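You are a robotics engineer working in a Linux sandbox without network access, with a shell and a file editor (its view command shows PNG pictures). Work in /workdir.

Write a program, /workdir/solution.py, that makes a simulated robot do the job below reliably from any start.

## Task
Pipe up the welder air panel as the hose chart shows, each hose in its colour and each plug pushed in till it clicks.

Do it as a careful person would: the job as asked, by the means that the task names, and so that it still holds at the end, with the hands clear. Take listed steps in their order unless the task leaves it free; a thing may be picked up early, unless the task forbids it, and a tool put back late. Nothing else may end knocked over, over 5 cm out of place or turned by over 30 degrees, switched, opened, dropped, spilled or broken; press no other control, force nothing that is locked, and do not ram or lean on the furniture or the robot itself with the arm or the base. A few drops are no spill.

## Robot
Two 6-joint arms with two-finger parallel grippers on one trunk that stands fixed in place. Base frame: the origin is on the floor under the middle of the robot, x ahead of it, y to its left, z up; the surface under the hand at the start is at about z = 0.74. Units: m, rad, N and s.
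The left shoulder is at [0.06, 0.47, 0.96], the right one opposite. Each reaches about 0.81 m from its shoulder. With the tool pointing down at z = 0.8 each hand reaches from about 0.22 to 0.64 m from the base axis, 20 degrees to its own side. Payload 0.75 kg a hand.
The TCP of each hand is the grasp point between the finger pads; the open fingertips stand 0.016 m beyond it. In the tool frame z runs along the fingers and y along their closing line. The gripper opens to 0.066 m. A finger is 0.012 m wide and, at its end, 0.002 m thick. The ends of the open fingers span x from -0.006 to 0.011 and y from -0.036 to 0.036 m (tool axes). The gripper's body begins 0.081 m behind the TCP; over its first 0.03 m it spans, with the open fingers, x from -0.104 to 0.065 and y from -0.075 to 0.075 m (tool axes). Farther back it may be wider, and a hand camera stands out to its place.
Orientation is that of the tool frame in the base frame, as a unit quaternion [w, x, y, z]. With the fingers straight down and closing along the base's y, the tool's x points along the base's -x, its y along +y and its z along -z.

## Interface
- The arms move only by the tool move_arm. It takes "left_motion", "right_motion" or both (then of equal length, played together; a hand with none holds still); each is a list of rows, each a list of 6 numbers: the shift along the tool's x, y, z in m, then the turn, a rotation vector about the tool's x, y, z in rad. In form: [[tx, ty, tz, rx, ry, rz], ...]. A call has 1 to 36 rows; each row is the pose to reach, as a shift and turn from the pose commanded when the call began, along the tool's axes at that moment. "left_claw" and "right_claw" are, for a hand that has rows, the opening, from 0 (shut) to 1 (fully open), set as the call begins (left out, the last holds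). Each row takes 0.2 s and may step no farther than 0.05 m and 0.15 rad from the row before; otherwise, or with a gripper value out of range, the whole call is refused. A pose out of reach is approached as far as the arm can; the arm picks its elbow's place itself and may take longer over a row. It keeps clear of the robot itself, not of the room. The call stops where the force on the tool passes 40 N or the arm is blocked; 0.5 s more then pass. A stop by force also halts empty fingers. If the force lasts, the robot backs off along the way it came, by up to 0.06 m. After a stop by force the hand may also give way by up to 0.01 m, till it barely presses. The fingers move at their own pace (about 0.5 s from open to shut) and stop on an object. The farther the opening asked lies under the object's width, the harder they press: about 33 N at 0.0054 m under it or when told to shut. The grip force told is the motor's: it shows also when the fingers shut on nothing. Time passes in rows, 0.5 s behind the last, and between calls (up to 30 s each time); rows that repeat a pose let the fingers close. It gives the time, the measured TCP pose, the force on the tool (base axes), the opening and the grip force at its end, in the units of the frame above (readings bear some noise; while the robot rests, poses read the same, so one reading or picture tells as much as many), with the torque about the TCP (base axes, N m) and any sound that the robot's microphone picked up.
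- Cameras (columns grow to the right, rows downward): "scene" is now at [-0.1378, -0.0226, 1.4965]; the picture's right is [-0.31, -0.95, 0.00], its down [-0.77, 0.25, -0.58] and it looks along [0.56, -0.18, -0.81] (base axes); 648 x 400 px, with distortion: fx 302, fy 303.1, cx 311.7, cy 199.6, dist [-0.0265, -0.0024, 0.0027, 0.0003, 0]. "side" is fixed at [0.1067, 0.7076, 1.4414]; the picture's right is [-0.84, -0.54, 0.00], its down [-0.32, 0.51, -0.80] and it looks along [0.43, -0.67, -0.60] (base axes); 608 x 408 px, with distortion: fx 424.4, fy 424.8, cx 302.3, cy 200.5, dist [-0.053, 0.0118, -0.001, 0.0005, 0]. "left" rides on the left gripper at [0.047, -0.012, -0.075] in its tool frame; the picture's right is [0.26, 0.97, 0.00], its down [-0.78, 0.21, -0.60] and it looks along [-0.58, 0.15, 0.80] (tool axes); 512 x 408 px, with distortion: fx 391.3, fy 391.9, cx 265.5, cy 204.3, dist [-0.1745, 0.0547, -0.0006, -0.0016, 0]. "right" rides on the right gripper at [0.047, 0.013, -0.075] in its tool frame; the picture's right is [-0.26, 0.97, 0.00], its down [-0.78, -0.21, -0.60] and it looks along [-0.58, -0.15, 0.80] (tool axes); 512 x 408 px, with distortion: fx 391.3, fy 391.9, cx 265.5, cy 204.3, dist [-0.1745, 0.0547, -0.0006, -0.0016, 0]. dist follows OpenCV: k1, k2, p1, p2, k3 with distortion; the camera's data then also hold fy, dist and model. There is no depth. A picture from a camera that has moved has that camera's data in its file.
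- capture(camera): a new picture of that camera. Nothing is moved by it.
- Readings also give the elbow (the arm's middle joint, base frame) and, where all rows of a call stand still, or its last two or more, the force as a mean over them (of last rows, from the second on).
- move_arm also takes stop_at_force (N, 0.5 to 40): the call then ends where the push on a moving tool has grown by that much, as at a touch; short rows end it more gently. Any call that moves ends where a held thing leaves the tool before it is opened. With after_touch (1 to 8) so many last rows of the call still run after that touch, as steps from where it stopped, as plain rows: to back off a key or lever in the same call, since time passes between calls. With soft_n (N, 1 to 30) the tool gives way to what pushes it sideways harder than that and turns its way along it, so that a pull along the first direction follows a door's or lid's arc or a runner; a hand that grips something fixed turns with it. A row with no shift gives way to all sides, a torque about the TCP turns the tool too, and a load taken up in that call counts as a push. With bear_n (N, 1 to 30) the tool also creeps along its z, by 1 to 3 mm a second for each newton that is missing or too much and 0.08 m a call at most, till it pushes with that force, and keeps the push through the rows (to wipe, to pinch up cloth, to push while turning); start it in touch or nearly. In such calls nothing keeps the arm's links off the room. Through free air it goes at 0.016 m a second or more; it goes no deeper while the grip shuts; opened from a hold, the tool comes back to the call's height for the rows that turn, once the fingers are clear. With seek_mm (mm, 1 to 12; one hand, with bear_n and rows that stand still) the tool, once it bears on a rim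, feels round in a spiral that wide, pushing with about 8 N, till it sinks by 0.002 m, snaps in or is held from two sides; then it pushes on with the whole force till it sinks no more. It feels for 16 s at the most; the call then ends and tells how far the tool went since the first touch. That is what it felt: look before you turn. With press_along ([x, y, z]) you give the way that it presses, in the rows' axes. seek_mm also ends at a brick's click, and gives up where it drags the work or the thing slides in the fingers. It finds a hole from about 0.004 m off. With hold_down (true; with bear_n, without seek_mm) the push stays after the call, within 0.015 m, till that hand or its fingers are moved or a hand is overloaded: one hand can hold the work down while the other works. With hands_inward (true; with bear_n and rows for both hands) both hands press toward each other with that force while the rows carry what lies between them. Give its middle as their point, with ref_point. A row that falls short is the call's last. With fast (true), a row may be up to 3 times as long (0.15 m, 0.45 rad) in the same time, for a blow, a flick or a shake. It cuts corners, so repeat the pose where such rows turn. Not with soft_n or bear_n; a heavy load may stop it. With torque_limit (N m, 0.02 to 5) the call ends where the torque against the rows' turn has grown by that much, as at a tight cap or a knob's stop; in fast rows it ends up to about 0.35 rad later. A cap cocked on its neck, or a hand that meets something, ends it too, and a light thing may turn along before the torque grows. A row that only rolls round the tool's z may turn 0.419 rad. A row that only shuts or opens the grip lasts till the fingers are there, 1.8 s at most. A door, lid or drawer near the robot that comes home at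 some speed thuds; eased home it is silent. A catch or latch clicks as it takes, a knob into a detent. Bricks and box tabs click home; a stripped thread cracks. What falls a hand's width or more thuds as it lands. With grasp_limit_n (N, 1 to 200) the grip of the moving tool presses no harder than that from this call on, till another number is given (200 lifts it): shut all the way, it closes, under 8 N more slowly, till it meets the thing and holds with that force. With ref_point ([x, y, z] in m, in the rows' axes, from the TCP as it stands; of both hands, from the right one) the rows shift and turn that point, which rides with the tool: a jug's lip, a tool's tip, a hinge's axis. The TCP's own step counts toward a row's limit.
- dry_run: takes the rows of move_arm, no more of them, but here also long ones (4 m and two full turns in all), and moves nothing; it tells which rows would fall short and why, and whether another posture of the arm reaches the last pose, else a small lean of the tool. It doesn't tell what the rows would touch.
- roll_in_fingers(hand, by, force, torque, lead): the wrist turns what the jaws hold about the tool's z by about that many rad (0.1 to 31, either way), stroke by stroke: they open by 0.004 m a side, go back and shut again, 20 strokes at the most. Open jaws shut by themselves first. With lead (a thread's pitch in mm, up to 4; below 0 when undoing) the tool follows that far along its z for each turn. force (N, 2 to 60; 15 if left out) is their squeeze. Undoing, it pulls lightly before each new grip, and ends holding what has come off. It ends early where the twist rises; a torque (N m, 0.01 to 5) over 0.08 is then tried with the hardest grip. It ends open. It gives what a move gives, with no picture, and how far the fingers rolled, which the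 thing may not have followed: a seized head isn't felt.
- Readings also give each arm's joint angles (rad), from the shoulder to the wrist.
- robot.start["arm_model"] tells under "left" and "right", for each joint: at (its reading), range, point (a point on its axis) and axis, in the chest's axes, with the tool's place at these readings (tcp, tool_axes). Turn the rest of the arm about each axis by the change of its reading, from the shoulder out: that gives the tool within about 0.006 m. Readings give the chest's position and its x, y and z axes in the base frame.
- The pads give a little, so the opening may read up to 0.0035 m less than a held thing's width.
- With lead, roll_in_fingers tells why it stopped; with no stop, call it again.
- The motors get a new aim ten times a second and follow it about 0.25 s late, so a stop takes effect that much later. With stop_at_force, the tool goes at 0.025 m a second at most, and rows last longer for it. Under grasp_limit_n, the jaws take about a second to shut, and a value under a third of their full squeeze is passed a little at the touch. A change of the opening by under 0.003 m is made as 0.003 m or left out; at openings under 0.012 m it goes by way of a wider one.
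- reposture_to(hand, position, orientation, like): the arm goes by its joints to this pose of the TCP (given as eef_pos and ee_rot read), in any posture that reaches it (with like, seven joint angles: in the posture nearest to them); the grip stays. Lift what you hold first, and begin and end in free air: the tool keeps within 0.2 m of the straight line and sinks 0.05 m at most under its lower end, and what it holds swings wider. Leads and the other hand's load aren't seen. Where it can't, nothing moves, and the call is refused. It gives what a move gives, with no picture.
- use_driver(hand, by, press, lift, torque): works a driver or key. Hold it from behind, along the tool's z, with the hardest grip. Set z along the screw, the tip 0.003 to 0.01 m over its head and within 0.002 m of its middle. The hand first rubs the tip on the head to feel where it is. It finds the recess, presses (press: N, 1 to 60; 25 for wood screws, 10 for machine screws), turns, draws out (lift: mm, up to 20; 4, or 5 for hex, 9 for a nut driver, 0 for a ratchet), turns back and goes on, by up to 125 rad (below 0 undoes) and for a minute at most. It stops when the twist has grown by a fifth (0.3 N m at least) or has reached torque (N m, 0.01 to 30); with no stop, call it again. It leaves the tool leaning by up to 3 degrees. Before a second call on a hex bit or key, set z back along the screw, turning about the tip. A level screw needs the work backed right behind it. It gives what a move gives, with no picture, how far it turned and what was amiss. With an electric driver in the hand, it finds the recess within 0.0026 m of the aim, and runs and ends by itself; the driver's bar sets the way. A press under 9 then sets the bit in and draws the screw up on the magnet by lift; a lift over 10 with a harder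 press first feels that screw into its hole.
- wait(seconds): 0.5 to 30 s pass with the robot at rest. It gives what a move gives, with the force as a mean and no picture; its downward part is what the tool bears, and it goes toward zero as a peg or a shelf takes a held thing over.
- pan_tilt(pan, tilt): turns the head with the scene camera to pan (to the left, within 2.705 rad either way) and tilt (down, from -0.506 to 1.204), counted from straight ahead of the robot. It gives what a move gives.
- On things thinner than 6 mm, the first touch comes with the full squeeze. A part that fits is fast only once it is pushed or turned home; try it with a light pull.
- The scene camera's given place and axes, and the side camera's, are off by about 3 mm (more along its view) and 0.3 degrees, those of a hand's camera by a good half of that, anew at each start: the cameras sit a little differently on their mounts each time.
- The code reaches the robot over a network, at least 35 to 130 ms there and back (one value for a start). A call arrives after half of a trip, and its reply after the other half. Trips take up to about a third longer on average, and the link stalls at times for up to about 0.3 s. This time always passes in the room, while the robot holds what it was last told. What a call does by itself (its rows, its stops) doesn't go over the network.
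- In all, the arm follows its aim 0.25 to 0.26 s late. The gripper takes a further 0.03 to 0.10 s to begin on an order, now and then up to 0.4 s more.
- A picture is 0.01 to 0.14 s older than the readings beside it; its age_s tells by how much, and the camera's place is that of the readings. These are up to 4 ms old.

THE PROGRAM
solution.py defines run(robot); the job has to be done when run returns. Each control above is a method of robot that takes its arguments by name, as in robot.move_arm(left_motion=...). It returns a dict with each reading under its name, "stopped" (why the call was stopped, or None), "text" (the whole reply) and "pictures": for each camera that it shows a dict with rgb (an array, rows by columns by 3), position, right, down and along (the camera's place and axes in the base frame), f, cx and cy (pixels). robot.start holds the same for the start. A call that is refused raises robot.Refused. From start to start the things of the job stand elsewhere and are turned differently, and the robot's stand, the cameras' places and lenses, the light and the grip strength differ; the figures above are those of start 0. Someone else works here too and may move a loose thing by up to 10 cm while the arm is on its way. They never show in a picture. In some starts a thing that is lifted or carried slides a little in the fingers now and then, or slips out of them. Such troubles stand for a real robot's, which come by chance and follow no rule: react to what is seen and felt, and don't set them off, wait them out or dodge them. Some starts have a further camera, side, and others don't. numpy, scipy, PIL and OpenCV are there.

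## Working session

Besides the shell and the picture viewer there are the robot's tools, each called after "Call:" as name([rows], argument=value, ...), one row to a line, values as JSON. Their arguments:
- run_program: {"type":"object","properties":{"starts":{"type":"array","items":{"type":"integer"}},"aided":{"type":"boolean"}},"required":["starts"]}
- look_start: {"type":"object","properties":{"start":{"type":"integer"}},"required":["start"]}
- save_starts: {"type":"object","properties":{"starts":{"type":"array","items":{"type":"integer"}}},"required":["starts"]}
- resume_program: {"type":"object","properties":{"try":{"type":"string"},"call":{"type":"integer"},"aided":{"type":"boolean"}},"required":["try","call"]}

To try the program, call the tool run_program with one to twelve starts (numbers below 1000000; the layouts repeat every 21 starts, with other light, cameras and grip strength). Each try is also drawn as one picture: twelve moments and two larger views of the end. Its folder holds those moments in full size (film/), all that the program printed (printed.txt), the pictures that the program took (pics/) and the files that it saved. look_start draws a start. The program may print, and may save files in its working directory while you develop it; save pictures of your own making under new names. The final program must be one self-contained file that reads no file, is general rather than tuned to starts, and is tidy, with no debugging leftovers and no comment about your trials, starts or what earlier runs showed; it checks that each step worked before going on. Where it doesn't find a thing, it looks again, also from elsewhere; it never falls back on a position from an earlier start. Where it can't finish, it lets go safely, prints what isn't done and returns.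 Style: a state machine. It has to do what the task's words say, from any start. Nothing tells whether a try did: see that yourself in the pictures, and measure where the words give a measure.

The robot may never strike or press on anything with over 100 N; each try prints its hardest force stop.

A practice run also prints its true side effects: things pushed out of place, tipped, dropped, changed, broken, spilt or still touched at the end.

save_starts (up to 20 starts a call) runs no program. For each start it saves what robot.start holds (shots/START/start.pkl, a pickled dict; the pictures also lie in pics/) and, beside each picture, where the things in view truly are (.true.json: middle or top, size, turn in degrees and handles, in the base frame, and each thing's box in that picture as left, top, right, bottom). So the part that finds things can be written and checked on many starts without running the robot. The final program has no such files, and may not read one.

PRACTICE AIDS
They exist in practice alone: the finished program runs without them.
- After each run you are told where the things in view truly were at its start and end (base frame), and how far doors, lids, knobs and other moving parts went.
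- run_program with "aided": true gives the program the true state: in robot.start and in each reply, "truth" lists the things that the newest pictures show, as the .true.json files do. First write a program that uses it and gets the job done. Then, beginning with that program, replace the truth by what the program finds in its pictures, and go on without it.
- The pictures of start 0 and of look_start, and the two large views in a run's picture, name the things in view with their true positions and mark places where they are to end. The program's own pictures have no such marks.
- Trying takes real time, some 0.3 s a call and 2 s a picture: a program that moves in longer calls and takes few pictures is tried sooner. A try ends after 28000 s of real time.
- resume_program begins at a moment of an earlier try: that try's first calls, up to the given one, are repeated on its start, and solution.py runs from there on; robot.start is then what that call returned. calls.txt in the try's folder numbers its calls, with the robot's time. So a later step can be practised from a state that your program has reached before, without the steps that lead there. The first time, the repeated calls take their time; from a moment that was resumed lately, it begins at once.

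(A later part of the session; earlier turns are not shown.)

```bash
cd /workdir; cat src/d_plan.py
```

```text
# ---------------------------------------------------------------- planning a grasp

# The point of a plug's axis by which it is held, and where that lies in tool axes.
GRIP_STATION, GRIP = -7 * MM, np.array([2 * MM, 0, 12.4 * MM])
# The fingers' opening around a plug that rolls about, one that lies still, one in a tight spot, and a hose there.
WIDE_OPENING, GRIP_OPENING, TIGHT_OPENING, HOSE_OPENING = 44 * MM, 27 * MM, 21 * MM, 17 * MM
# What the opening reads when the fingers press on a sleeve, and how much that may vary.
GRIP_GAP, GRIP_PLAY = 14.5 * MM, 0.8 * MM
# The height of a plug's axis as it is carried over the others.
CARRY_Z = TABLE_Z + 85 * MM
RIGID = 2.0


def hold(axis, tilt, roll=0.0):
    """The tool's axes over a thing that points along axis, the fingers leaning forward by tilt."""
    return upright(axis) @ turn([roll, 0, 0]) @ turn([0, -tilt, 0]) @ np.diag([-1.0, 1, -1])


def backed(tool, distance):
    return shifted(tool, -distance * tool[:3, 2])


def grip_pose(plug, tilt, roll=0.0, skew=0.0):
    axes = turn(UP * skew) @ hold(plug.axis, tilt, roll)
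    return pose(axes, plug.at(GRIP_STATION) - axes @ GRIP)


def port_pose(panel, port, held, depth, roll):
    """The tool's pose that has the held plug on the port's axis, its tip this deep inside."""
    axes = panel.frame[:3, :3] @ turn([roll, 0, 0]) @ held.axes().T
    return pose(axes, panel.ports[port] + depth * panel.inward - axes @ held.at(TIP))


def park_pose(arm):
    return pose(hold(AHEAD, 0), (0.30, 0.47 * arm.side, 0.97))


def raised(arm, tool, height, branch):
    """The tool's pose at this height, its wrist drawn toward the shoulder as far as the arm's reach demands."""
    high = shifted(tool, (height - tool[2, 3]) * UP)
    away = unit((high[:3, 3] - arm.chain.shoulder) * [1, 1, 0])
    options = [pose(turn(lean * np.cross(away, UP)) @ high[:3, :3], high[:3, 3] - 0.25 * lean * away)
               for lean in np.arange(0, 0.55, 0.06)]
    costs = [strain(arm, [option], branch) + 2 * index for index, option in enumerate(options)]
    return options[np.argmin(costs)] if min(costs) < np.inf else tool


def view_pose(arm, point, distance, yaw=0.0):
    """An easy pose from which the hand's camera sees a point from this distance, after what it costs."""
    sight = place(arm.mount, distance * unit(np.array([0, -0.16, 1])))
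    options = []
    for tilt, roll in itertools.product((-0.2, 0, 0.2), np.linspace(-0.45, 0.45, 7)):
        axes = hold(heading(yaw), tilt, roll)
        tool = pose(axes, point - axes @ sight)
        options.append((strain(arm, [tool], 1) + (tilt / 0.2) ** 2 + (roll / 0.3) ** 2, tool))
    return min(options, key=lambda option: option[0])


def strain(arm, tools, branch):
    """How awkward the worst of these poses is for the arm."""
    worst = 0.0
    for tool in tools:
        joints = arm.solve(tool, branch)
        if joints is None:
            return np.inf
        excess = [(0.5 - abs(joints[4])) / 0.12, (1.15 - joints[2]) / 0.22, (abs(joints[3]) - 1.7) / 0.4,
                  (abs(joints[5]) - 2.4) / 0.3, (joints[1] - 1.05) / 0.08, (joints[2] - 2.6) / 0.15,
                  (tool[2, 3] < 0.87) * (0.25 - backed(tool, 0.1)[0, 3]) / 0.01, (0.24 - tool[0, 3]) / 0.01]
        worst = max(worst, np.sum(np.maximum(excess, 0) ** 2))
    return worst


def balls(points, radius, weight):
    """Obstacles as rows of (x, y, z, radius, how bad a touch is)."""
    return np.column_stack([points, np.tile([radius, weight], (len(points), 1))])


def panel_balls(panel):
    profile = [(0, -0.03), (0, -0.015), (0, 0), (0, 0.015), (0, 0.03), (0, 0.048), (0.008, 0.065), (0.008, 0.083),
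               (0.008, 0.1), (0.03, 0.1), (0.06, 0.1), (0.13, 0.15), (0.13, 0.2), (0.13, 0.25)]
    points = [(x, y, z) for x, z in profile for y in np.arange(-0.385, 0.386, 0.007)]
    points += itertools.product(np.arange(0.01, PANEL_DEPTH, 0.01), (-0.39, 0.39), np.arange(-0.045, 0.1, 0.015))
    return balls(place(panel.frame, points), 0.0, RIGID)


def plug_balls(plug, seated):
    body = balls([plug.at(along * MM) for along in (-15, -8, 0, 8)], PLUG_RADIUS, RIGID if seated else 0.8)
    lengths = np.arange(-24, -85, -6) * MM
    strand = plug.seam + lengths[:, None] * plug.axis
    strand[:, 2] = np.maximum(strand[:, 2] - 5 * (lengths - BOOT_END) ** 2, TABLE_Z + 3 * MM)
    nipple = balls([plug.at(along * MM) for along in (18, 25)], 3.5 * MM, 0.8)
    return np.vstack([body, nipple, balls(strand, 3.5 * MM, 0.25)])


def hovering_balls(strand):
    """The traced hose of a seated plug, which gives way the more, the farther it is from the boot."""
    rows = balls(strand[:, :3], HOSE_RADIUS, 0)
    rows[:, 4] = np.interp(np.arange(1, len(rows) + 1) * HOSE_STEP, (0.025, 0.05, 0.08), (1.9, 1, 0.3))
    return rows


def crowding(tool, opening, obstacles):
    """How badly the gripper meets the obstacles, or catches them, when it closes on a plug from this opening."""
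    x, y, z = ((obstacles[:, :3] - tool[:3, 3]) @ tool[:3, :3]).T
    y, rise = np.abs(y) - opening / 2, np.clip((17 * MM - z) / (67 * MM), 0, 1.5)
    edgewise = np.max([-3 * MM - 19 * MM * rise - x, x - 7 * MM - 13 * MM * rise, z - 17 * MM], axis=0)
    fingers = np.maximum(edgewise, y - 1.5 * MM - 28.5 * MM * rise)
    body = np.max([-0.104 - x, x - 0.065, y + opening / 2 - 0.075, z + 0.081], axis=0)
    clearance = np.minimum(fingers, body) - obstacles[:, 3]
    if np.any((clearance < 0.5 * MM) & (obstacles[:, 4] >= RIGID)):
        return np.inf
    caught = np.maximum(edgewise, y) < 2 * MM + np.minimum(obstacles[:, 3], HOSE_RADIUS)
    touches = obstacles[:, 4] * (np.clip(4 * MM - clearance, 0, 9 * MM) / (2.5 * MM)) ** 2
    return np.max(touches, initial=0) + min(caught @ np.where(obstacles[:, 3] > 0, 12, 4), 28)


def plan_insertion(arm, branch, held, panel, port, obstacles):
    """The best roll about the port's axis with which to push the held plug in, after its cost."""
    options = []
    for roll in np.linspace(-0.48, 0.48, 9):
        ready, home = (port_pose(panel, port, held, depth, roll) for depth in (-0.03, SEATED_DEPTH))
        cost = strain(arm, [ready, home, backed(home, 0.04)], branch) + (roll / 0.25) ** 2
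        options.append((cost + crowding(home, TIGHT_OPENING, obstacles) if cost < np.inf else cost, roll))
    return min(options)


class Grasp(typing.NamedTuple):
    """A way to take a plug; skew turns the fingers from its heading, and they turn it along as they close.

    With a leash, the fingers take the hose that far behind the sleeve, as if a plug lay there.
    """

    cost: float
    arm: Arm
    branch: int
    tilt: float
    roll: float
    skew: float
    opening: float
    target: Plug
    leash: float = 0.0

    @property
    def on_bench(self):
        return bool(self.target.at(GRIP_STATION)[2] < REST_Z + (14 if self.leash else 6) * MM)

    def pose(self):
        """The tool's pose; on the bench, the fingertips go down to just over it."""
        tool = grip_pose(self.target, self.tilt, self.roll, self.skew)
        if not self.on_bench:
            return shifted(tool, -11 * MM * UP) if self.leash else tool
        tips = [place(tool, (FINGER + [0, self.opening / 2, 0]) * [1, side, 1])[:, 2].min() for side in (-1, 1)]
        return shifted(tool, (TABLE_Z + 1.2 * MM - min(tips)) * UP)

    def way_in(self):
        """The poses by which the fingers come close, and those through which they then feel for the bench.

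        In a tight spot they come down behind the sleeve and slide forward, so that they cannot land on a plug.
        """
        tool, touching = self.pose(), (4, 1.5, -0.5) + (-2.5, -4) * self.on_bench
        if self.on_bench and not self.leash and self.opening < GRIP_OPENING:
            coming = [shifted(tool, MM * (up * UP - back * self.target.axis)) for back, up in ((44, 21), (22, 10), (6, 6))]
        else:
            coming, touching = [backed(tool, 0.025), backed(tool, 0.015)], (8,) + touching
        return coming, [backed(tool, back * MM) for back in touching]

    def costed(self, obstacles):
        """The same, with the cost of the arm's posture and of what is in the way."""
        tool = self.pose()
        cost = self.cost + crowding(tool, self.opening, obstacles)
        if cost < np.inf:
            cost += strain(self.arm, [tool, backed(tool, 0.04), shifted(tool, 0.07 * UP)], self.branch)
        return self._replace(cost=cost)


def plan_grasps(arms, plug, panel, port, obstacles, restless):
    """The ways to take the plug, each costed together with pushing it into its port."""
    lying = plug.seam[2] < TABLE_Z + 3 * PLUG_RADIUS
    rolls = np.linspace(-1, 1, 5) * (0.12 if lying else 0.48)
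    skews = (0,) if panel.depth(plug, port) > 0 else (0, -0.2, 0.2, -0.4, 0.4, -0.6, 0.6)
    openings = {WIDE_OPENING: 0, GRIP_OPENING: 3, TIGHT_OPENING: 5} if restless else {GRIP_OPENING: 0, TIGHT_OPENING: 1.5}
    nearby = obstacles[np.linalg.norm(obstacles[:, :2] - plug.seam[:2], axis=1) < 0.2]
    grasps = []
    for arm, branch, tilt in itertools.product(arms, (1, -1), np.arange(0.25, 0.86, 0.1)):
        held = plug.moved(np.linalg.inv(grip_pose(plug, tilt)))
        cost = min(plan_insertion(arm, branch, held, panel, port, obstacles)[0], 14)
        cost += ((tilt - 0.58) / 0.17) ** 2 + (branch < 0)
        for roll, skew, opening in itertools.product(rolls, skews, openings):
            extra = (roll / rolls[-1]) ** 2 + (skew / 0.17) ** 2 + openings[opening]
            grasps.append(Grasp(cost + extra, arm, branch, tilt, roll, skew, opening + 0.025 * abs(skew), plug).costed(nearby))
    return grasps


def leashes(arm, colour, spot, cost, leash, openings, obstacles):
    """The ways to take a hose at a spot, given as point and heading; the openings come in the order of their liking."""
    axis = heading(spot[3])
    target = Plug(colour, spot[:3] + (PLUG_RADIUS - HOSE_RADIUS) * UP - GRIP_STATION * axis, axis)
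    nearby = obstacles[np.linalg.norm(obstacles[:, :2] - spot[:2], axis=1) < 0.3]
    return [Grasp(cost + (tilt / 0.3) ** 2 + (skew / 0.3) ** 2 + 1.5 * rank, arm, 1, tilt, 0.0, skew,
                  opening + 0.012 * abs(skew), target, leash).costed(nearby)
            for tilt, skew, (rank, opening) in itertools.product((0, 0.25, 0.5), (0, -0.4, 0.4), enumerate(openings))]


def plan_leashes(arm, plug, strand, obstacles):
    """The ways to take the traced hose behind a plug, where it shows well."""
    grasps = []
    for index in range(3, len(strand)):
        along = index * HOSE_STEP
        doubt = np.interp(strand[index - 2:index + 1, 4].mean(), (0.2, 0.45), (20, 0))
        doubt += np.interp(strand[:index, 4].mean(), (0.2, 0.45), (10, 0)) + ((along - RELAY_LEASH) / 0.04) ** 2
        grasps += leashes(arm, plug.colour, strand[index - 1], doubt, along + GRIP_STATION - BOOT_END,
                          (GRIP_OPENING, HOSE_OPENING), obstacles)
    return grasps


def plan_fetches(arm, colour, spots, panel, obstacles):
    """The ways to take a stray hose at these spots, best where it is near the robot and far from the panel."""
    ahead, sideways, _ = panel.local(spots[:, :3]).T
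    costs = (ahead - np.abs(sideways) / 2) / 0.015
    return [grasp for spot, cost in zip(spots, costs - costs.min()) for flip in (0, np.pi) for grasp in
            leashes(arm, colour, spot + [0, 0, 0, flip], cost, MM, (WIDE_OPENING, GRIP_OPENING, HOSE_OPENING), obstacles)]


def centred(view, target, reach):
    """A leash's target, moved sideways by up to reach onto the hose as a close picture shows it."""
    axes, shifts = upright(target.axis), np.arange(-reach, reach + MM / 2, MM)
    points = target.at(GRIP_STATION) - (PLUG_RADIUS - HOSE_RADIUS) * UP + shifts[:, None] * axes[:, 1]
    yaws = np.full(len(shifts), np.arctan2(axes[1, 0], axes[0, 0]))
    shown = np.mean([ridge([view], target.colour, points + along * MM * axes[:, 0], yaws) for along in (-4, 0, 4)], axis=0)
    shown = ndimage.gaussian_filter1d(shown, 1.2, mode="nearest") - (0.4 * shifts / reach) ** 2
    return target.moved(pose(position=shifts[shown.argmax()] * axes[:, 1]))


def holding(held, plug, lift):
    """The tool's pose that has the held plug this far over the place of another."""
    axes = upright(plug.axis) @ held.axes().T
    return pose(axes, plug.seam + lift * UP - axes @ held.seam)


def laying(arm, plug):
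    """The hold with which to lay a leashed plug down here: the present one, or another tilt if that is easier."""
    options = [(0, arm.held)]
    for tilt, cost in ((0, 0), (0.2, 2), (0.4, 4)):
        axes = hold(AHEAD, tilt).T @ arm.held.axes().T
        options.append((cost, arm.held.moved(pose(axes, GRIP - axes @ GRIP))))
    return min(options, key=lambda option: option[0] + strain(arm, [holding(option[1], plug, 0)], arm.branch))[1]


def relay_path(arm, panel, goal, landing):
    """The poses that lift a hose clear of the bench, and lay it down with its plugs at goal and landing.

    The other plug hangs below and comes down first; the hand then draws back and aside.
    """
    plug, (back, lane, _) = arm.held.moved(arm.tool), panel.local(goal.seam)
    side = np.sign((landing.seam - goal.seam) @ panel.left)
    spots = [Plug(plug.colour, plug.seam - (panel.local(plug.seam)[0] + 0.1) * panel.inward, plug.axis)]
    spots += [lying(panel, plug.colour, back + ahead, lane + side * aside)
              for ahead, aside in ((0.07, 0.08), (0.08, 0.08), (0.06, 0.05), (0.03, 0.005), (0, 0))]
    held = laying(arm, goal)
    tools = [holding(held, spot, lift) for spot, lift in zip(spots, (0.27, 0.27, 0.175, 0.125, 0.065, 5 * MM))]
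    return [shifted(arm.tool, 0.04 * UP)] + [raised(arm, tool, tool[2, 3], arm.branch) for tool in tools[:3]] + tools[3:]


# ---------------------------------------------------------------- planning the order

# The lanes in which a hose may be laid out of the way, how far from the panel its plugs then lie,
# and how far behind the boot it is best held for that.
LANES, LANE_DISTANCE, RELAY_LEASH = np.arange(-0.5, 0.51, 0.04), 0.14, 0.08


class End:
    """One end of a hose: the port that it is meant for, and what is known of its plug.

    It is fresh while nothing was moved since it was seen, and stirred from a grasp of its hose until it is seen.
    It is tried while it may stick in its port, and clicked from its latch's click until it is touched or seen to be out.
    It is restless once it was seen to roll about, tangled once it was given up until its hose is laid anew,
    and recalled while it is to be pulled out of its port again.
    It is laid from when its hose was laid anew until it is sought, and caught if it had then stayed behind.
    Snags are the setbacks since its hose was last laid anew, and attempts the points at which it was grasped.
    """

    def __init__(self, colour, port, panel):
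        self.colour, self.port, self.partner = colour, port, None
        self.plug = lying(panel, colour, -0.12, Panel.SIDEWAYS[port])
        self.seated = self.fresh = self.stirred = self.tried = self.clicked = False
< truncated lines 286-311 >
... set_back(self):
        self.setbacks, self.snags = self.setbacks + 1, self.snags + 1

    def reopen(self, pushes):
        """Takes a seated end up again, as one that was pushed so often in vain."""
        self.seated, self.fresh, self.tried, self.pushes = False, False, True, pushes

    def repeats(self, grasp):
        """How often it was grasped at about this point before."""
        point = grasp.target.at(GRIP_STATION)
        return sum(max(1 - np.linalg.norm(point - attempt) / 0.04, 0) for attempt in self.attempts)

    @property
    def expected(self):
        """Where to look for its plug: a lost one lies near the hose's other plug."""
        return self.partner.plug if self.lost and not self.partner.lost else self.plug

    @property
    def shunned(self):
        """Whether its hose is better lifted by the other end: a plug that is caught comes free only by its own."""
        return self.tangled if self.caught == self.partner.caught else self.partner.caught

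    @property
    def waiting(self):
        return not self.seated and self.setbacks <= PATIENCE


class Step(typing.NamedTuple):
    """How to begin a loose hose: this end's plug goes into a port or, without one, to a goal on the bench.

    The hose's other plug is expected to come to lie at landing.
    """

    end: End
    port: typing.Optional[int]
    goal: Plug
    landing: Plug
    arm: typing.Optional[Arm] = None


def lying(panel, colour, ahead, sideways, yaw=0.0):
    """A plug on the bench, placed in the panel's frame."""
    return Plug(colour, np.append(place(panel.frame, (ahead, sideways, 0))[:2], REST_Z), turn(UP * yaw) @ panel.inward)


def trailing(panel, colour, port, spread, least=0.0):
    """How a hose's loose plug lies when it is this far to the left of the port that holds the other one."""
    distance = np.interp(abs(spread), (0.075, 0.135, 0.18), (0.028, 0.075, 0.15))
    yaw = np.sign(spread) * np.interp(abs(spread), (0.045, 0.1, 0.135, 0.18), (0, 0.52, 0.78, 1.2))
    return lying(panel, colour, -max(distance, least), Panel.SIDEWAYS[port] + spread, yaw)


def course(first, second):
    """Points of the bench over which the hose with these two plugs runs."""
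    share = np.linspace(0, 1, 48)[:, None]
    weights = np.hstack([(1 - share) ** 3, 3 * (1 - share) ** 2 * share, 3 * (1 - share) * share ** 2, share ** 3])
    curves = [weights @ [first.seam, first.at(-leg), second.at(-leg), second.seam] for leg in np.arange(0.05, 0.3, 0.02)]
    curve = min(curves, key=lambda points: abs(np.linalg.norm(np.diff(points, axis=0), axis=1).sum() - HOSE_LENGTH))
    return np.vstack([first.at(TIP), first.at(BARREL_END), curve, second.at(BARREL_END), second.at(TIP)])


def gaps(points, courses):
    """How near each course comes to these points, as seen from above."""
    return cdist(points[:, :2], np.vstack(courses)[:, :2]).min(0).reshape(len(courses), -1).min(1)


def closeness(points, courses, reach):
    """For each course, from 0 to 1, how near it comes to these points."""
    return np.clip(1 - gaps(points, courses) / reach, 0, 1) ** 2


def body(plug):
    return np.linspace(plug.at(SLEEVE_END), plug.at(TIP), 6)


def postures(arms, plug, rolls=(0.08,)):
    """The strain of holding the plug, for each of the arms' usual ways to do so, with the best of these rolls."""
    return np.array([min(strain(arm, [grip_pose(plug, tilt, -arm.side * roll)], branch) + (roll / 0.3) ** 2 for roll in rolls)
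                     + (branch < 0) for arm in arms for tilt in (0.4, 0.6, 0.8) for branch in (1, -1)])


def port_postures(arms, panel, port):
    return postures(arms, panel.seated(None, port), (-0.3, 0, 0.24, 0.48))


def leash_strain(arm, plug, lifts):
    """The strain of holding the hose behind a plug at these heights."""
    tools = [grip_pose(plug.moved(pose(position=(BOOT_END - length) * plug.axis)), tilt)
             for length in (0.045, RELAY_LEASH) for tilt in (0, 0.35)]
    return min(strain(arm, [shifted(tool, lift * UP) for lift in lifts], 1) for tool in tools)


def stretch(first, second):
    """How awkward it is to bring a plug from one place to another, from the postures at both."""
    return min(np.maximum(first, second).min(), 25)


class Planner:
    """Plans the order of the loose hoses, and which of them are first laid into another lane.

    A piped hose hovers over the bench, so no plug may come to be taken from under or close beside one.
    A loose hose is not moved while another lies across it, nor laid near the other one of its colour.
    Each hose has a lie: its present one, or a lane. A choice names the lie of every loose hose.
    """

    def __init__(self, ends, crossings, panel, arms):
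        self.panel, self.arms = panel, arms
        hoses = [(end, end.partner) for end in ends if end.port < end.partner.port]
        self.hoses = [hose for hose in hoses if all(end.waiting for end in hose)]
        self.lies = [[end.plug for end in hose] for hose in self.hoses]
        self.lies += [[lying(panel, None, -LANE_DISTANCE, lane + side * 0.012) for side in (1, -1)] for lane in LANES]
        begun = [hose for hose in hoses if hose not in self.hoses]
        piped = [[panel.seated(end.colour, end.port) for end in hose] for hose in self.hoses]
        piped += [[end.plug for end in hose] for hose in begun]
        self.taken = np.array([[-1, -1]] * len(self.lies) + [[end.port for end in hose] for hose in self.hoses + begun])
        self.courses = [course(*plugs) for plugs in self.lies + piped]
        self.hovers = np.arange(len(self.courses)) >= len(self.lies)
        self.fixed = np.arange(len(self.lies) + len(self.hoses), len(self.courses))
        self.overlaps = np.array([closeness(points, self.courses, 0.04) for points in self.courses])
        self.burdens = self.weigh(crossings)
        self.in_port = [port_postures(arms, panel, port) for port in range(len(panel.ports))]
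        self.in_lie = [[postures(arms, plug) for plug in lie] for lie in self.lies]
        self.on_leash = [[{arm: leash_strain(arm, plug, (0, 0.04 if plug.colour else 0.15)) for arm in arms} for plug in lie]
                         for lie in self.lies]
        for name in ("trailing", "at_foot", "routes", "relay", "order"):
            setattr(self, name, functools.cache(getattr(self, name)))

    def weigh(self, crossings):
        """For each loose hose, from 0 to 2, how much more each other one lies across it than under it."""
        count = len(self.hoses)
        counts, colours = np.zeros((count, count)), np.array([hose[0].colour for hose in self.hoses])
        for *pair, point in crossings:
            upper, lower = (np.where(colours == colour, gaps(point[None], self.courses[:count]), np.inf) for colour in pair)
            counts[lower.argmin(), upper.argmin()] += max(upper.min(), lower.min()) < 0.05
        return np.clip(counts - counts.T, 0, 2)

    def trailing(self, port, spread):
        plug = trailing(self.panel, None, port, spread)
        return plug, postures(self.arms, plug), closeness(body(plug), self.courses, 0.085)

    def at_foot(self, port, side):
        """For each course, the share of the panel's foot to this side of a port at which it bars the fingers."""
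        plugs = [lying(self.panel, None, -0.045, Panel.SIDEWAYS[port] + side * spread) for spread in (0.03, 0.06, 0.09, 0.12)]
        return np.mean([np.interp(gaps(body(plug), self.courses), (0.028, 0.048), (1, 0)) for plug in plugs], axis=0)

    def side(self, lie, first):
        """To which side of this one of its plugs the other one lies: 1 for left, -1 for right."""
        plug, other = self.lies[lie][first], self.lies[lie][1 - first]
        return 1 if (other.seam - plug.seam) @ upright(plug.axis)[:, 1] > 0 else -1

    def routes(self, index, lie):
        """The ways to begin a hose from a lie: steps, their own costs, and what each other course adds to them.

        The other plug slides forward in its lane, or rolls on to the panel's foot. If its port is on the
        far side of the first, the legs will cross, so the ports in between should be piped by then.
        """
        steps, costs, tables, panel = [], [], [], self.panel
        ports = sorted(end.port for end in self.hoses[index])
        inside = np.any((self.taken > ports[0]) & (self.taken < ports[1]), axis=1)
        for (first, end), (port, other_port) in itertools.product(enumerate(self.hoses[index]), (ports, ports[::-1])):
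            plug, other, side = self.lies[lie][first], self.lies[lie][1 - first], self.side(lie, first)
            apart, crossed = side * (other.seam - panel.ports[port]) @ panel.left, side * (other_port - port) > 0
            landing, on_landing, beside = self.trailing(port, side * np.interp(apart, (0, 0.2), (0.04, 0.13)).round(2))
            steps.append(Step(end, port, panel.seated(end.colour, port), Plug(end.colour, landing.seam, landing.axis)))
            cramped = np.clip(2 - np.linalg.norm(plug.seam - other.seam) / 0.017, 0, 1)
            remote = np.interp(panel.local(np.array([plug.seam, other.seam]))[:, 0].min(), (-0.27, -0.21), (18, 0))
            costs.append(stretch(self.in_lie[lie][first], self.in_port[port])
                         + stretch(on_landing, self.in_port[other_port])
                         + np.interp(apart, (-0.05, 0.025, 0.06, 0.12, 0.25, 0.5), (16, 7, 3, 0, 0, 10))
                         + crossed * (1.5 + 8 * inside.sum()) + cramped + remote
                         + (lie == index) * (3 * end.snags + 2 * end.lost + 20 * (end.tangled or end.partner.tangled)))
            sweep = np.linspace(other.seam, landing.seam, 12)
            tables.append(closeness(body(plug), self.courses, 0.055) * np.where(self.hovers, 18, 5)
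                          + beside * np.where(self.hovers, 14, 3)
                          + self.at_foot(port, side) * np.where(self.hovers, 9, 0.5)
                          + closeness(sweep, self.courses, 0.03) * np.where(self.hovers, 4, 2)
                          + self.overlaps[lie] * np.where(self.hovers, 2, 1) - 8 * crossed * inside)
        return steps, np.array(costs), np.array(tables)

    def relay(self, index, lie):
        """The best way to lay a hose into a lane, after its cost."""
        options, hose = [], self.hoses[index]
        twins = [end.plug for other in self.hoses for end in other if other is not hose and end.colour == hose[0].colour]
        for (first, end), arm in itertools.product(enumerate(hose), self.arms):
            second = int(self.side(index, first) > 0)
            goal, landing = (Plug(end.colour, self.lies[lie][k].seam, self.panel.inward) for k in (second, 1 - second))
            cost = 3 + 4 * end.relays + 0.5 * end.snags + 4 * end.shunned + 4 * end.lost
            cost += np.linalg.norm(goal.seam - end.plug.seam) / 0.3
            cost += self.on_leash[index][first][arm] + self.on_leash[lie][second][arm]
            cost += sum(np.interp(np.linalg.norm(goal.seam - twin.seam), (0.1, 0.2), (5, 0)) for twin in twins)
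            options.append((cost, Step(end, None, goal, landing, arm)))
        return min(options, key=lambda option: option[0])

    def order(self, choice):
        """The cost of a choice with the best order of piping, and the step that this order begins with."""
        count = len(choice)
        each, subsets = np.arange(count), np.arange(2 ** count)
        done, moved, costs = subsets >> each[:, None] & 1, each != choice, []
        burdens = self.burdens * ~moved
        for index, lie in enumerate(choice):
            _, own, table = self.routes(index, lie)
            others = (each != index)[:, None]
            loose = table[:, choice] + 4 * burdens[index] * ~moved[index]
            cost = loose @ (others * (1 - done)) + table[:, len(self.lies) + each] @ (others * done)
            costs.append(np.where(done[index], np.inf, cost + (own + table[:, self.fixed].sum(1))[:, None]))
        costs, rest = np.array(costs), np.zeros(len(subsets))
        for _ in each:
            totals = costs + 0.99 * rest[subsets | 1 << each[:, None]][:, None]
            rest = np.append(totals.min((0, 1))[:-1], 0)
        index, first = np.unravel_index(totals[..., 0].argmin(), totals.shape[:2])

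        final, present = (self.overlaps[np.ix_(choice, lies)] * (1 - np.eye(count)) for lies in (choice, each))
        clashes = final[moved].sum() + np.minimum(present, present.T)[moved].sum()
        relays = sum(self.relay(index, choice[index])[0] for index in each[moved]) + 8 * burdens[moved].sum()
        return rest[0] + relays + 5 * clashes, self.routes(index, choice[index])[0][first]

    def next_step(self):
        """Searches the choices, with one relay more each round, and gives the first step of the best."""
        count = len(self.hoses)
        best = tuple(range(count))
        beam = [best]
        for _ in range(min(count, 5)):
            wider = {choice[:index] + (lie,) + choice[index + 1:] for choice in beam for index in range(count)
                     for lie in range(count, len(self.lies)) if self.relay(index, lie)[0] < 30}
            beam = sorted(sorted(wider), key=lambda choice: self.order(choice)[0])[:10]
            best = min([best] + beam, key=lambda choice: self.order(choice)[0])
        moved = [index for index in range(count) if best[index] != index]
        if not moved:
            return self.order(best)[1]
        index = min(moved, key=lambda index: np.delete(self.overlaps[best[index], :count], index).sum()
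                    + 2 * self.burdens[index, moved].sum())
        return self.relay(index, best[index])[1]


def plan_rest(arm, end, panel, arms, others, obstacles, chance):
    """A free place on the bench for the held plug.

    With the hose's other plug in its port, it rolls back to the panel's foot the less, the farther it is swung aside.
    """
    home = port_postures(arms, panel, end.port)
    courses = [course(other.plug, other.partner.plug) for other in others]
    weights = [16 if other.seated or other.partner.seated else 5 for other in others]
    options = []
    for spread, least in itertools.product(np.arange(-0.18, 0.19, 0.01), (0.07, 0.1, 0.13)):
        if end.partner.seated:
            plug = trailing(panel, end.colour, end.partner.port, spread, least)
            cost = np.interp(abs(spread), (0, 0.05, 0.11, 0.16), (14, 6, 3, 0))
        else:
            plug = lying(panel, end.colour, -least, Panel.SIDEWAYS[end.port] + spread / 2)
            cost = (0.13 - least) / 0.015
        tool = holding(arm.held, plug, 2 * MM)
        cost += strain(arm, [tool, shifted(tool, 0.07 * UP)], arm.branch) + min(crowding(tool, 0.035, obstacles), 60)
        cost += stretch(postures(arms, plug), home) + closeness(body(plug), courses, 0.07) @ weights
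        cost += abs((tool - arm.tool)[1, 3]) / 0.06 + min(end.setbacks, 3) * chance.random()
        options.append((cost, plug))
    return min(options, key=lambda option: option[0])[1]
```

```bash
cd /workdir; sed -n 283,315p src/d_plan.py; grep -n "def \|^class " src/b_plug.py; sed -n '/^def find_plugs/,/^def /p;/^def find_stray/,/^def /p;/^def spot_hose/,/^def /p' src/b_plug.py; cat dev/replay.py; cat build.sh; wc -c dev/xr.py; cut -c1-200 dev/xr.py | head -60
```

```text
        self.colour, self.port, self.partner = colour, port, None
        self.plug = lying(panel, colour, -0.12, Panel.SIDEWAYS[port])
        self.seated = self.fresh = self.stirred = self.tried = self.clicked = False
        self.restless = self.tangled = self.recalled = self.caught = False
        self.setbacks = self.snags = self.relays = self.restarts = self.pushes = self.doubts = self.looks = 0
        self.lost, self.laid, self.attempts = True, False, []

    def __str__(self):
        return f"{self.colour} plug for port {self.port + 1}"

    def see(self, plug):
        if self.laid:
            self.caught = np.linalg.norm(plug.seam - self.plug.seam) > 0.13
        self.plug, self.fresh = plug, True
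        self.lost = self.laid = self.stirred = False

    def claim(self, plug, view):
        """How good its claim to a plug in a picture is.

        A lost end accepts one far away, but leaves to other ends what is theirs. One that was not stirred
        is likely to be where it was, the more so if the picture does not show that place.
        """
        distance = np.linalg.norm(plug.seam - self.expected.seam)
        if self.lost:
            return plug.score - 0.47 - distance ** 2 / 0.8
        inertia = 0 if self.stirred else 0.08 if view.visible(view.project(self.plug.seam)) else 0.2
        return plug.score - 0.45 - distance ** 2 / 0.06 - inertia * min(distance / 0.04, 1)

    def set_back(self):
        self.setbacks, self.snags = self.setbacks + 1, self.snags + 1

    def reopen(self, pushes):
        """Takes a seated end up again, as one that was pushed so often in vain."""
3:def probe_table():
33:def plug_score(view, colour, seams, axes):
51:def climb(view, colour, build, values, spans, rounds=4):
63:def pierces(starts, ways, sign):
71:def outline(plug, eye):
106:def fit_plug(view, plug, axes, middle, slack, reaches=(2.5, 1.8, 1.2, 0.8)):
112:    def build(values):
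139:        def misses(trial):
156:def fit_held(view, expected):
161:        def build(trials):
176:def sleeve_spots(view, colour, panel):
187:def fit_edges(view, plug):
193:def fit_lying(view, plug):
200:def refit(view, plug, fitter=fit_lying):
207:def guess_plugs(view, colour, panel):
220:        def build(trials):
229:def distinct(plugs, likeness):
239:def find_plugs(view, colour, panel, hints=()):
255:def find_in_port(view, colour, panel, port):
261:    def build(trials):
274:def ridge(views, colour, points, yaws):
285:def trace_hose(views, plug, length):
310:def find_strands(views, panel, centre, colours):
328:def lying_across(view, upper, lower, spots, yaw):
341:def find_crossings(view, panel):
360:def spot_hose(view, colour, panel, taken):
375:def find_stray(view, colour, panel):
def find_plugs(view, colour, panel, hints=()):
    """The loose plugs of this colour that the picture shows, the surest first; hints are where some were before.

    A plug counts for more, the better a hose is seen to run from its boot.
    """
    plugs = [fit_lying(view, guess) for guess in guess_plugs(view, colour, panel) if guess.score > 0.25]
    plugs += [refit(view, hint) for hint in hints if view.visible(view.project(hint.seam))]
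    plugs = distinct([plug for plug in plugs if plug.score > 0.42], 0.5)
    plugs = [refit(view, plug) if plug.score < 0.72 else plug for plug in plugs]
    for plug in plugs:
        strand = trace_hose([view], plug, 0.048)
        plug.score += np.clip(np.mean((strand[:, 4] - 0.45) * view.visible(view.project(strand[:, :3]))) / 2, -0.1, 0.08)
    return [plug for plug in distinct(plugs, -1) if plug.score > (0.6 if colour == "black" else 0.55)
            and panel.local(np.array([plug.at(TIP), plug.at(-0.04)]))[:, 0].max() < 14 * MM]


def find_in_port(view, colour, panel, port):
def spot_hose(view, colour, panel, taken):
    """Up to three points of the bench, away from those that are taken, at which a head picture shows this colour."""
    grid = np.moveaxis(np.mgrid[-0.36:-0.015:3 * MM, -0.5:0.5:3 * MM, -PORT_HEIGHT:0][..., 0], 0, -1)
    points = place(panel.frame, grid + PLUG_RADIUS * UP)
    shade = view.colour(colour) - sum(view.colour(other) for other in COLOURS if other not in (colour, "black"))
    shown = ndimage.gaussian_filter(ndimage.white_tophat(sample(shade.clip(0), view.project(points)), 11), 1.5)
    points, shown = points[shown > 0.12], shown[shown > 0.12]
    shown[cdist(points[:, :2], taken[:, :2]).min(1, initial=np.inf) < 0.04] = 0
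    spots = []
    while len(spots) < 3 and shown.any():
        spots.append(points[shown.argmax()])
        shown[np.linalg.norm(points - spots[-1], axis=1) < 0.08] = 0
    return spots


def find_stray(view, colour, panel):
def find_stray(view, colour, panel):
    """Where the picture shows a hose of this colour on the bench to the panel's sides, as rows of point and heading."""
    corners = itertools.product((0, PANEL_DEPTH), (-PANEL_END, PANEL_END), (-PORT_HEIGHT, PANEL_TOP - PORT_HEIGHT))
    view = copy.deepcopy(view)
    view.hide(place(panel.frame, list(corners)), 2)
    grid = np.mgrid[-0.3:0.26:2 * MM, -BENCH_END:BENCH_END:2 * MM, -PORT_HEIGHT:0].reshape(3, -1).T
    spots = place(panel.frame, grid[np.abs(grid[:, 1]) > PANEL_END] + HOSE_RADIUS * UP)
    spots = spots[sample(view.colour(colour) * view.open, view.project(spots)) > 0.6]
    yaws = np.radians(np.arange(0, 180, 12))
    shown = np.array([np.min([ridge([view], colour, spots + along * MM * heading(yaw), np.full(len(spots), yaw))
                              for along in (-8, -4, 0, 4, 8)], axis=0) for yaw in yaws])
    rows = []
    while shown.max(initial=0) > 0.62:
        way, best = np.unravel_index(shown.argmax(), shown.shape)
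        rows.append([*spots[best], yaws[way]])
        shown[:, np.linalg.norm(spots - spots[best], axis=1) < 12 * MM] = 0
    return np.reshape(rows, (-1, 4))


"""Views of a final-build run, rebuilt offline from its pictures."""
from lib import *
from PIL import Image
def key(f): return int(f.split('/')[-1].split('_')[0])
def load(f):
    d=json.load(open(f[:-4]+'.json')); d['rgb']=np.array(Image.open(f).convert('RGB')); return d
def replay(run,start,upto=10**9):
    import os
    fs=[f for f in sorted(glob.glob(f'/workdir/runs/{run}/pics/*.png'),key=key) if key(f)>0]
    caps=[l.split() for l in open(f'/workdir/runs/{run}/calls.txt') if 'capture' in l]
    class R:
        def capture(s,camera): return {'pictures':{camera:s.pic}}
    r=R(); r.start=pickle.load(open(f'/workdir/shots/{start}/start.pkl','rb'))
    arms={h:Arm(r,h) for h in HANDS}; cal=None
    for f,c in zip(fs,caps):
        if int(c[0])>upto: return
        cam=f.split('_')[-1][:-4]; r.pic=load(f)
        if cam=='scene':
            if cal is None:
                cal=Calibration(find_panel(View(r.pic)))
                for a in arms.values(): a.calibration=cal
            continue
        a=arms[cam]; tool=View(r.pic).frame@np.linalg.inv(a.mount)
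        a.branch=1; a.gap=0.066 if tool[2,3]>0.86 else 0.036
        v=a.look(); yield int(c[0]),float(c[1]),v,cal.panel
#!/bin/bash
# usage: build.sh LIMIT [extra files]   (dev build)   |   build.sh final
cd /workdir
if [ "$1" = final ]; then cat src/[a-z]_*.py > solution.py; exit; fi
L=$1; shift
python - "$L" "$@" <<'P'
import sys,glob
s=''.join(open(f).read() for f in sorted(glob.glob('src/[a-z]_*.py')))
if 'def read_chart' not in s: s+=open('dev/stub.py').read()
s+=open('dev/tail.py').read().replace('LIMIT_PLACEHOLDER',sys.argv[1]).replace('EXTRA_PLACEHOLDER',''.join(open(f).read() for f in sys.argv[2:]))
open('solution.py','w').write(s); compile(s,'s','exec')
P
9465 dev/xr.py

_ST={'stopped': None, 'text': 'clock: 0.0\nleft_eef_pos: [0.2868, 0.0432, 1.0665]\nleft_ee_rot: [-0.004, 0.001, 1.0, 0.006]\nleft_ft_force: [-0.5, -0.1, -0.3]\nleft_wrist_torque: [-0.06, 0.0, 0.0]\nle
_init=Job.__init__
def _ini(j,robot):
    now=robot.start; robot.start=_ST; _init(j,robot)
    for a in j.arms: a.take(now); a.aim=a.resting(a.joints)
Job.__init__=_ini
def _read(j):
    _REC.job=j
    j.calibration=Calibration(np.zeros(4)); j.calibration.state=np.array([0.5459386212887839, -0.0996449290835054, 0.0019540600298899764, 0.7898700324183218, -0.02046294484048739, -0.00619788042583087
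    for a in j.arms: a.calibration=j.calibration
    for colour,ports in (('blue',(0,3)),('red',(1,2)),('yellow',(4,7)),('black',(5,6)),('green',(8,10)),('yellow',(9,11)),('red',(12,15)),('blue',(13,14))):
        a,b=(End(colour,p,j.panel) for p in ports); a.partner,b.partner=b,a; j.ends+=[a,b]
    E={e.port:e for e in j.ends}; j.arm=j.arms[HANDS.index('right')]
    for c,p in [('red', 1), ('red', 2), ('blue', 3), ('blue', 0), ('blue', 13), ('yellow', 7), ('yellow', 4), ('yellow', 11), ('yellow', 9), ('green', 8), ('green', 10), ('black', 5), ('black', 6)]:
        E[p].seated=E[p].clicked=True; E[p].lost=False; E[p].plug=j.panel.seated(c,p); j.entered.add(p)
    def put(p,x,y,yaw=0): E[p].plug=lying(j.panel,E[p].colour,x*MM,y*MM,np.radians(yaw)); E[p].lost=False
    put(15,-163,-428,72); put(12,-169,-479,35); e=j.end=E[14]; e.plug=j.panel.seated('blue',14); e.lost=False; e.tried=True; e.pushes=2; e.snags=e.setbacks=4; j.entered.add(14)
    return State.FIND
Job.read=_read
```

```bash
cd /workdir; ls runs/041_start192; cat runs/041_start192/printed.txt | cut -c1-200 | head -70; cat dev/mkres.py; ls dev
```

```text
calls.txt
film
film.png
pics
printed.txt
solution.py
relay, black plug for port 6: the move was stopped: stopped in row 5 (left hand): the force on the tool passed its limit at 40 N (the readings are from after the stop); the commanded pose is now the m
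grasp, green plug for port 9: the fingers closed to 0.0 mm
grasp, red plug for port 13: the fingers closed to 0.0 mm
grasp, red plug for port 16: the fingers closed to 0.0 mm
seek, red plug for port 16: the plug was not found
seek, red plug for port 16: the plug was not found
seek, red plug for port 16: the plug was not found
seek, red plug for port 16: the plug was not found
seek, red plug for port 16: the plug was not found
seek, red plug for port 16: the plug was not found
seek, red plug for port 13: the plug was not found
seek, red plug for port 13: the plug was not found
seek, red plug for port 13: the plug was not found
seek, red plug for port 13: the plug was not found
seek, red plug for port 13: the plug was not found
Not done: the red plug for port 16 is not plugged in.
Not done: the red plug for port 13 is not plugged in.
from lib import *
import base64,zlib
run,call=sys.argv[1],int(sys.argv[2]); body=sys.argv[3]
L=loadlog(run); V=views(run); st=dict(L[0][2]); st['pictures']={c:dict(p,rgb=np.zeros((8,8,3),np.uint8).tolist()) for c,p in st['pictures'].items()}
st=json.loads(json.dumps(st,default=lambda a:np.asarray(a).tolist()))
d=V[max(i for i in V if i<=call)]
open('/workdir/dev/xr.py','w').write('''
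_ST=%r
_init=Job.__init__
def _ini(j,robot):
    now=robot.start; robot.start=_ST; _init(j,robot)
    for a in j.arms: a.take(now); a.aim=a.resting(a.joints)
Job.__init__=_ini
def _read(j):
    _REC.job=j
    j.calibration=Calibration(np.zeros(4)); j.calibration.state=np.array(%r); j.calibration.spread*=0.05
    for a in j.arms: a.calibration=j.calibration
    for colour,ports in (('blue',(0,3)),('red',(1,2)),('yellow',(4,7)),('black',(5,6)),('green',(8,10)),('yellow',(9,11)),('red',(12,15)),('blue',(13,14))):
        a,b=(End(colour,p,j.panel) for p in ports); a.partner,b.partner=b,a; j.ends+=[a,b]
    E={e.port:e for e in j.ends}; j.arm=j.arms[HANDS.index(%r)]
    for c,p in %r:
        E[p].seated=E[p].clicked=True; E[p].lost=False; E[p].plug=j.panel.seated(c,p); j.entered.add(p)
    def put(p,x,y,yaw=0): E[p].plug=lying(j.panel,E[p].colour,x*MM,y*MM,np.radians(yaw)); E[p].lost=False
%s
Job.read=_read
'''%(st,d['state'].tolist(),d['hand'],[(c,int(p)) for c,p in d['seated']],'\n'.join('    '+l for l in body.split('\n'))))
_alt.py
_core.py
b1.py
b2.py
b3.py
b4.py
b5.py
b6.py
b7.py
ba0.pkl
ba1.pkl
ba5.pkl
blk.pkl
blk_grid.pkl
blk_low.pkl
blk_old.pkl
blk_rel.pkl
blk_ridge.pkl
c0.py
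c1.py
c2.py
c3.py
c4.py
closeups.py
cr.py
d1.py
d2.py
e1.py
e2.py
e3.py
ed.py
endsheet.py
f1.py
f2.py
g1.py
g2.py
g3.py
g4.py
g5.py
g6.py
g7.py
g8.py
g9.py
geo.py
gone.py
h1.py
h2.py
h3.py
h4.py
i1.py
i2.py
i3.py
i4.py
k1.py
k2.py
k3.py
k4.py
k5.py
k6.py
k7.py
k8.py
k9.py
lay.py
lib.py
m1.png
m2.png
mk50.py
mkres.py
mont.py
o1.py
o2.py
p1.py
p2.py
p3.py
q1.py
q2.py
q3.py
q4.py
q5.py
q6.py
q7.py
r1.py
r161.py
r161b.py
r192.py
r192b.py
r192c.py
r2.py
replay.py
s1.py
s2.py
s3.py
s4.py
s5.py
s6.py
sh.py
show.py
span.py
stub.py
t.sh
t1.py
t2.py
tail.py
td.py
tr.py
u1.py
u2.py
u3.py
v1.py
v2.py
v3.py
v4.py
v5.py
v6.py
v7.py
x1.py
x2.py
x20.py
x21.py
x22.py
x3.py
x30.py
x4.py
x40.py
x41.py
x50.py
x51.py
x52.py
xr.py
z1.py
z2.py
z3.py
z4.py
z5.py
z6.py
z7.py
z8.py
z9.py
```

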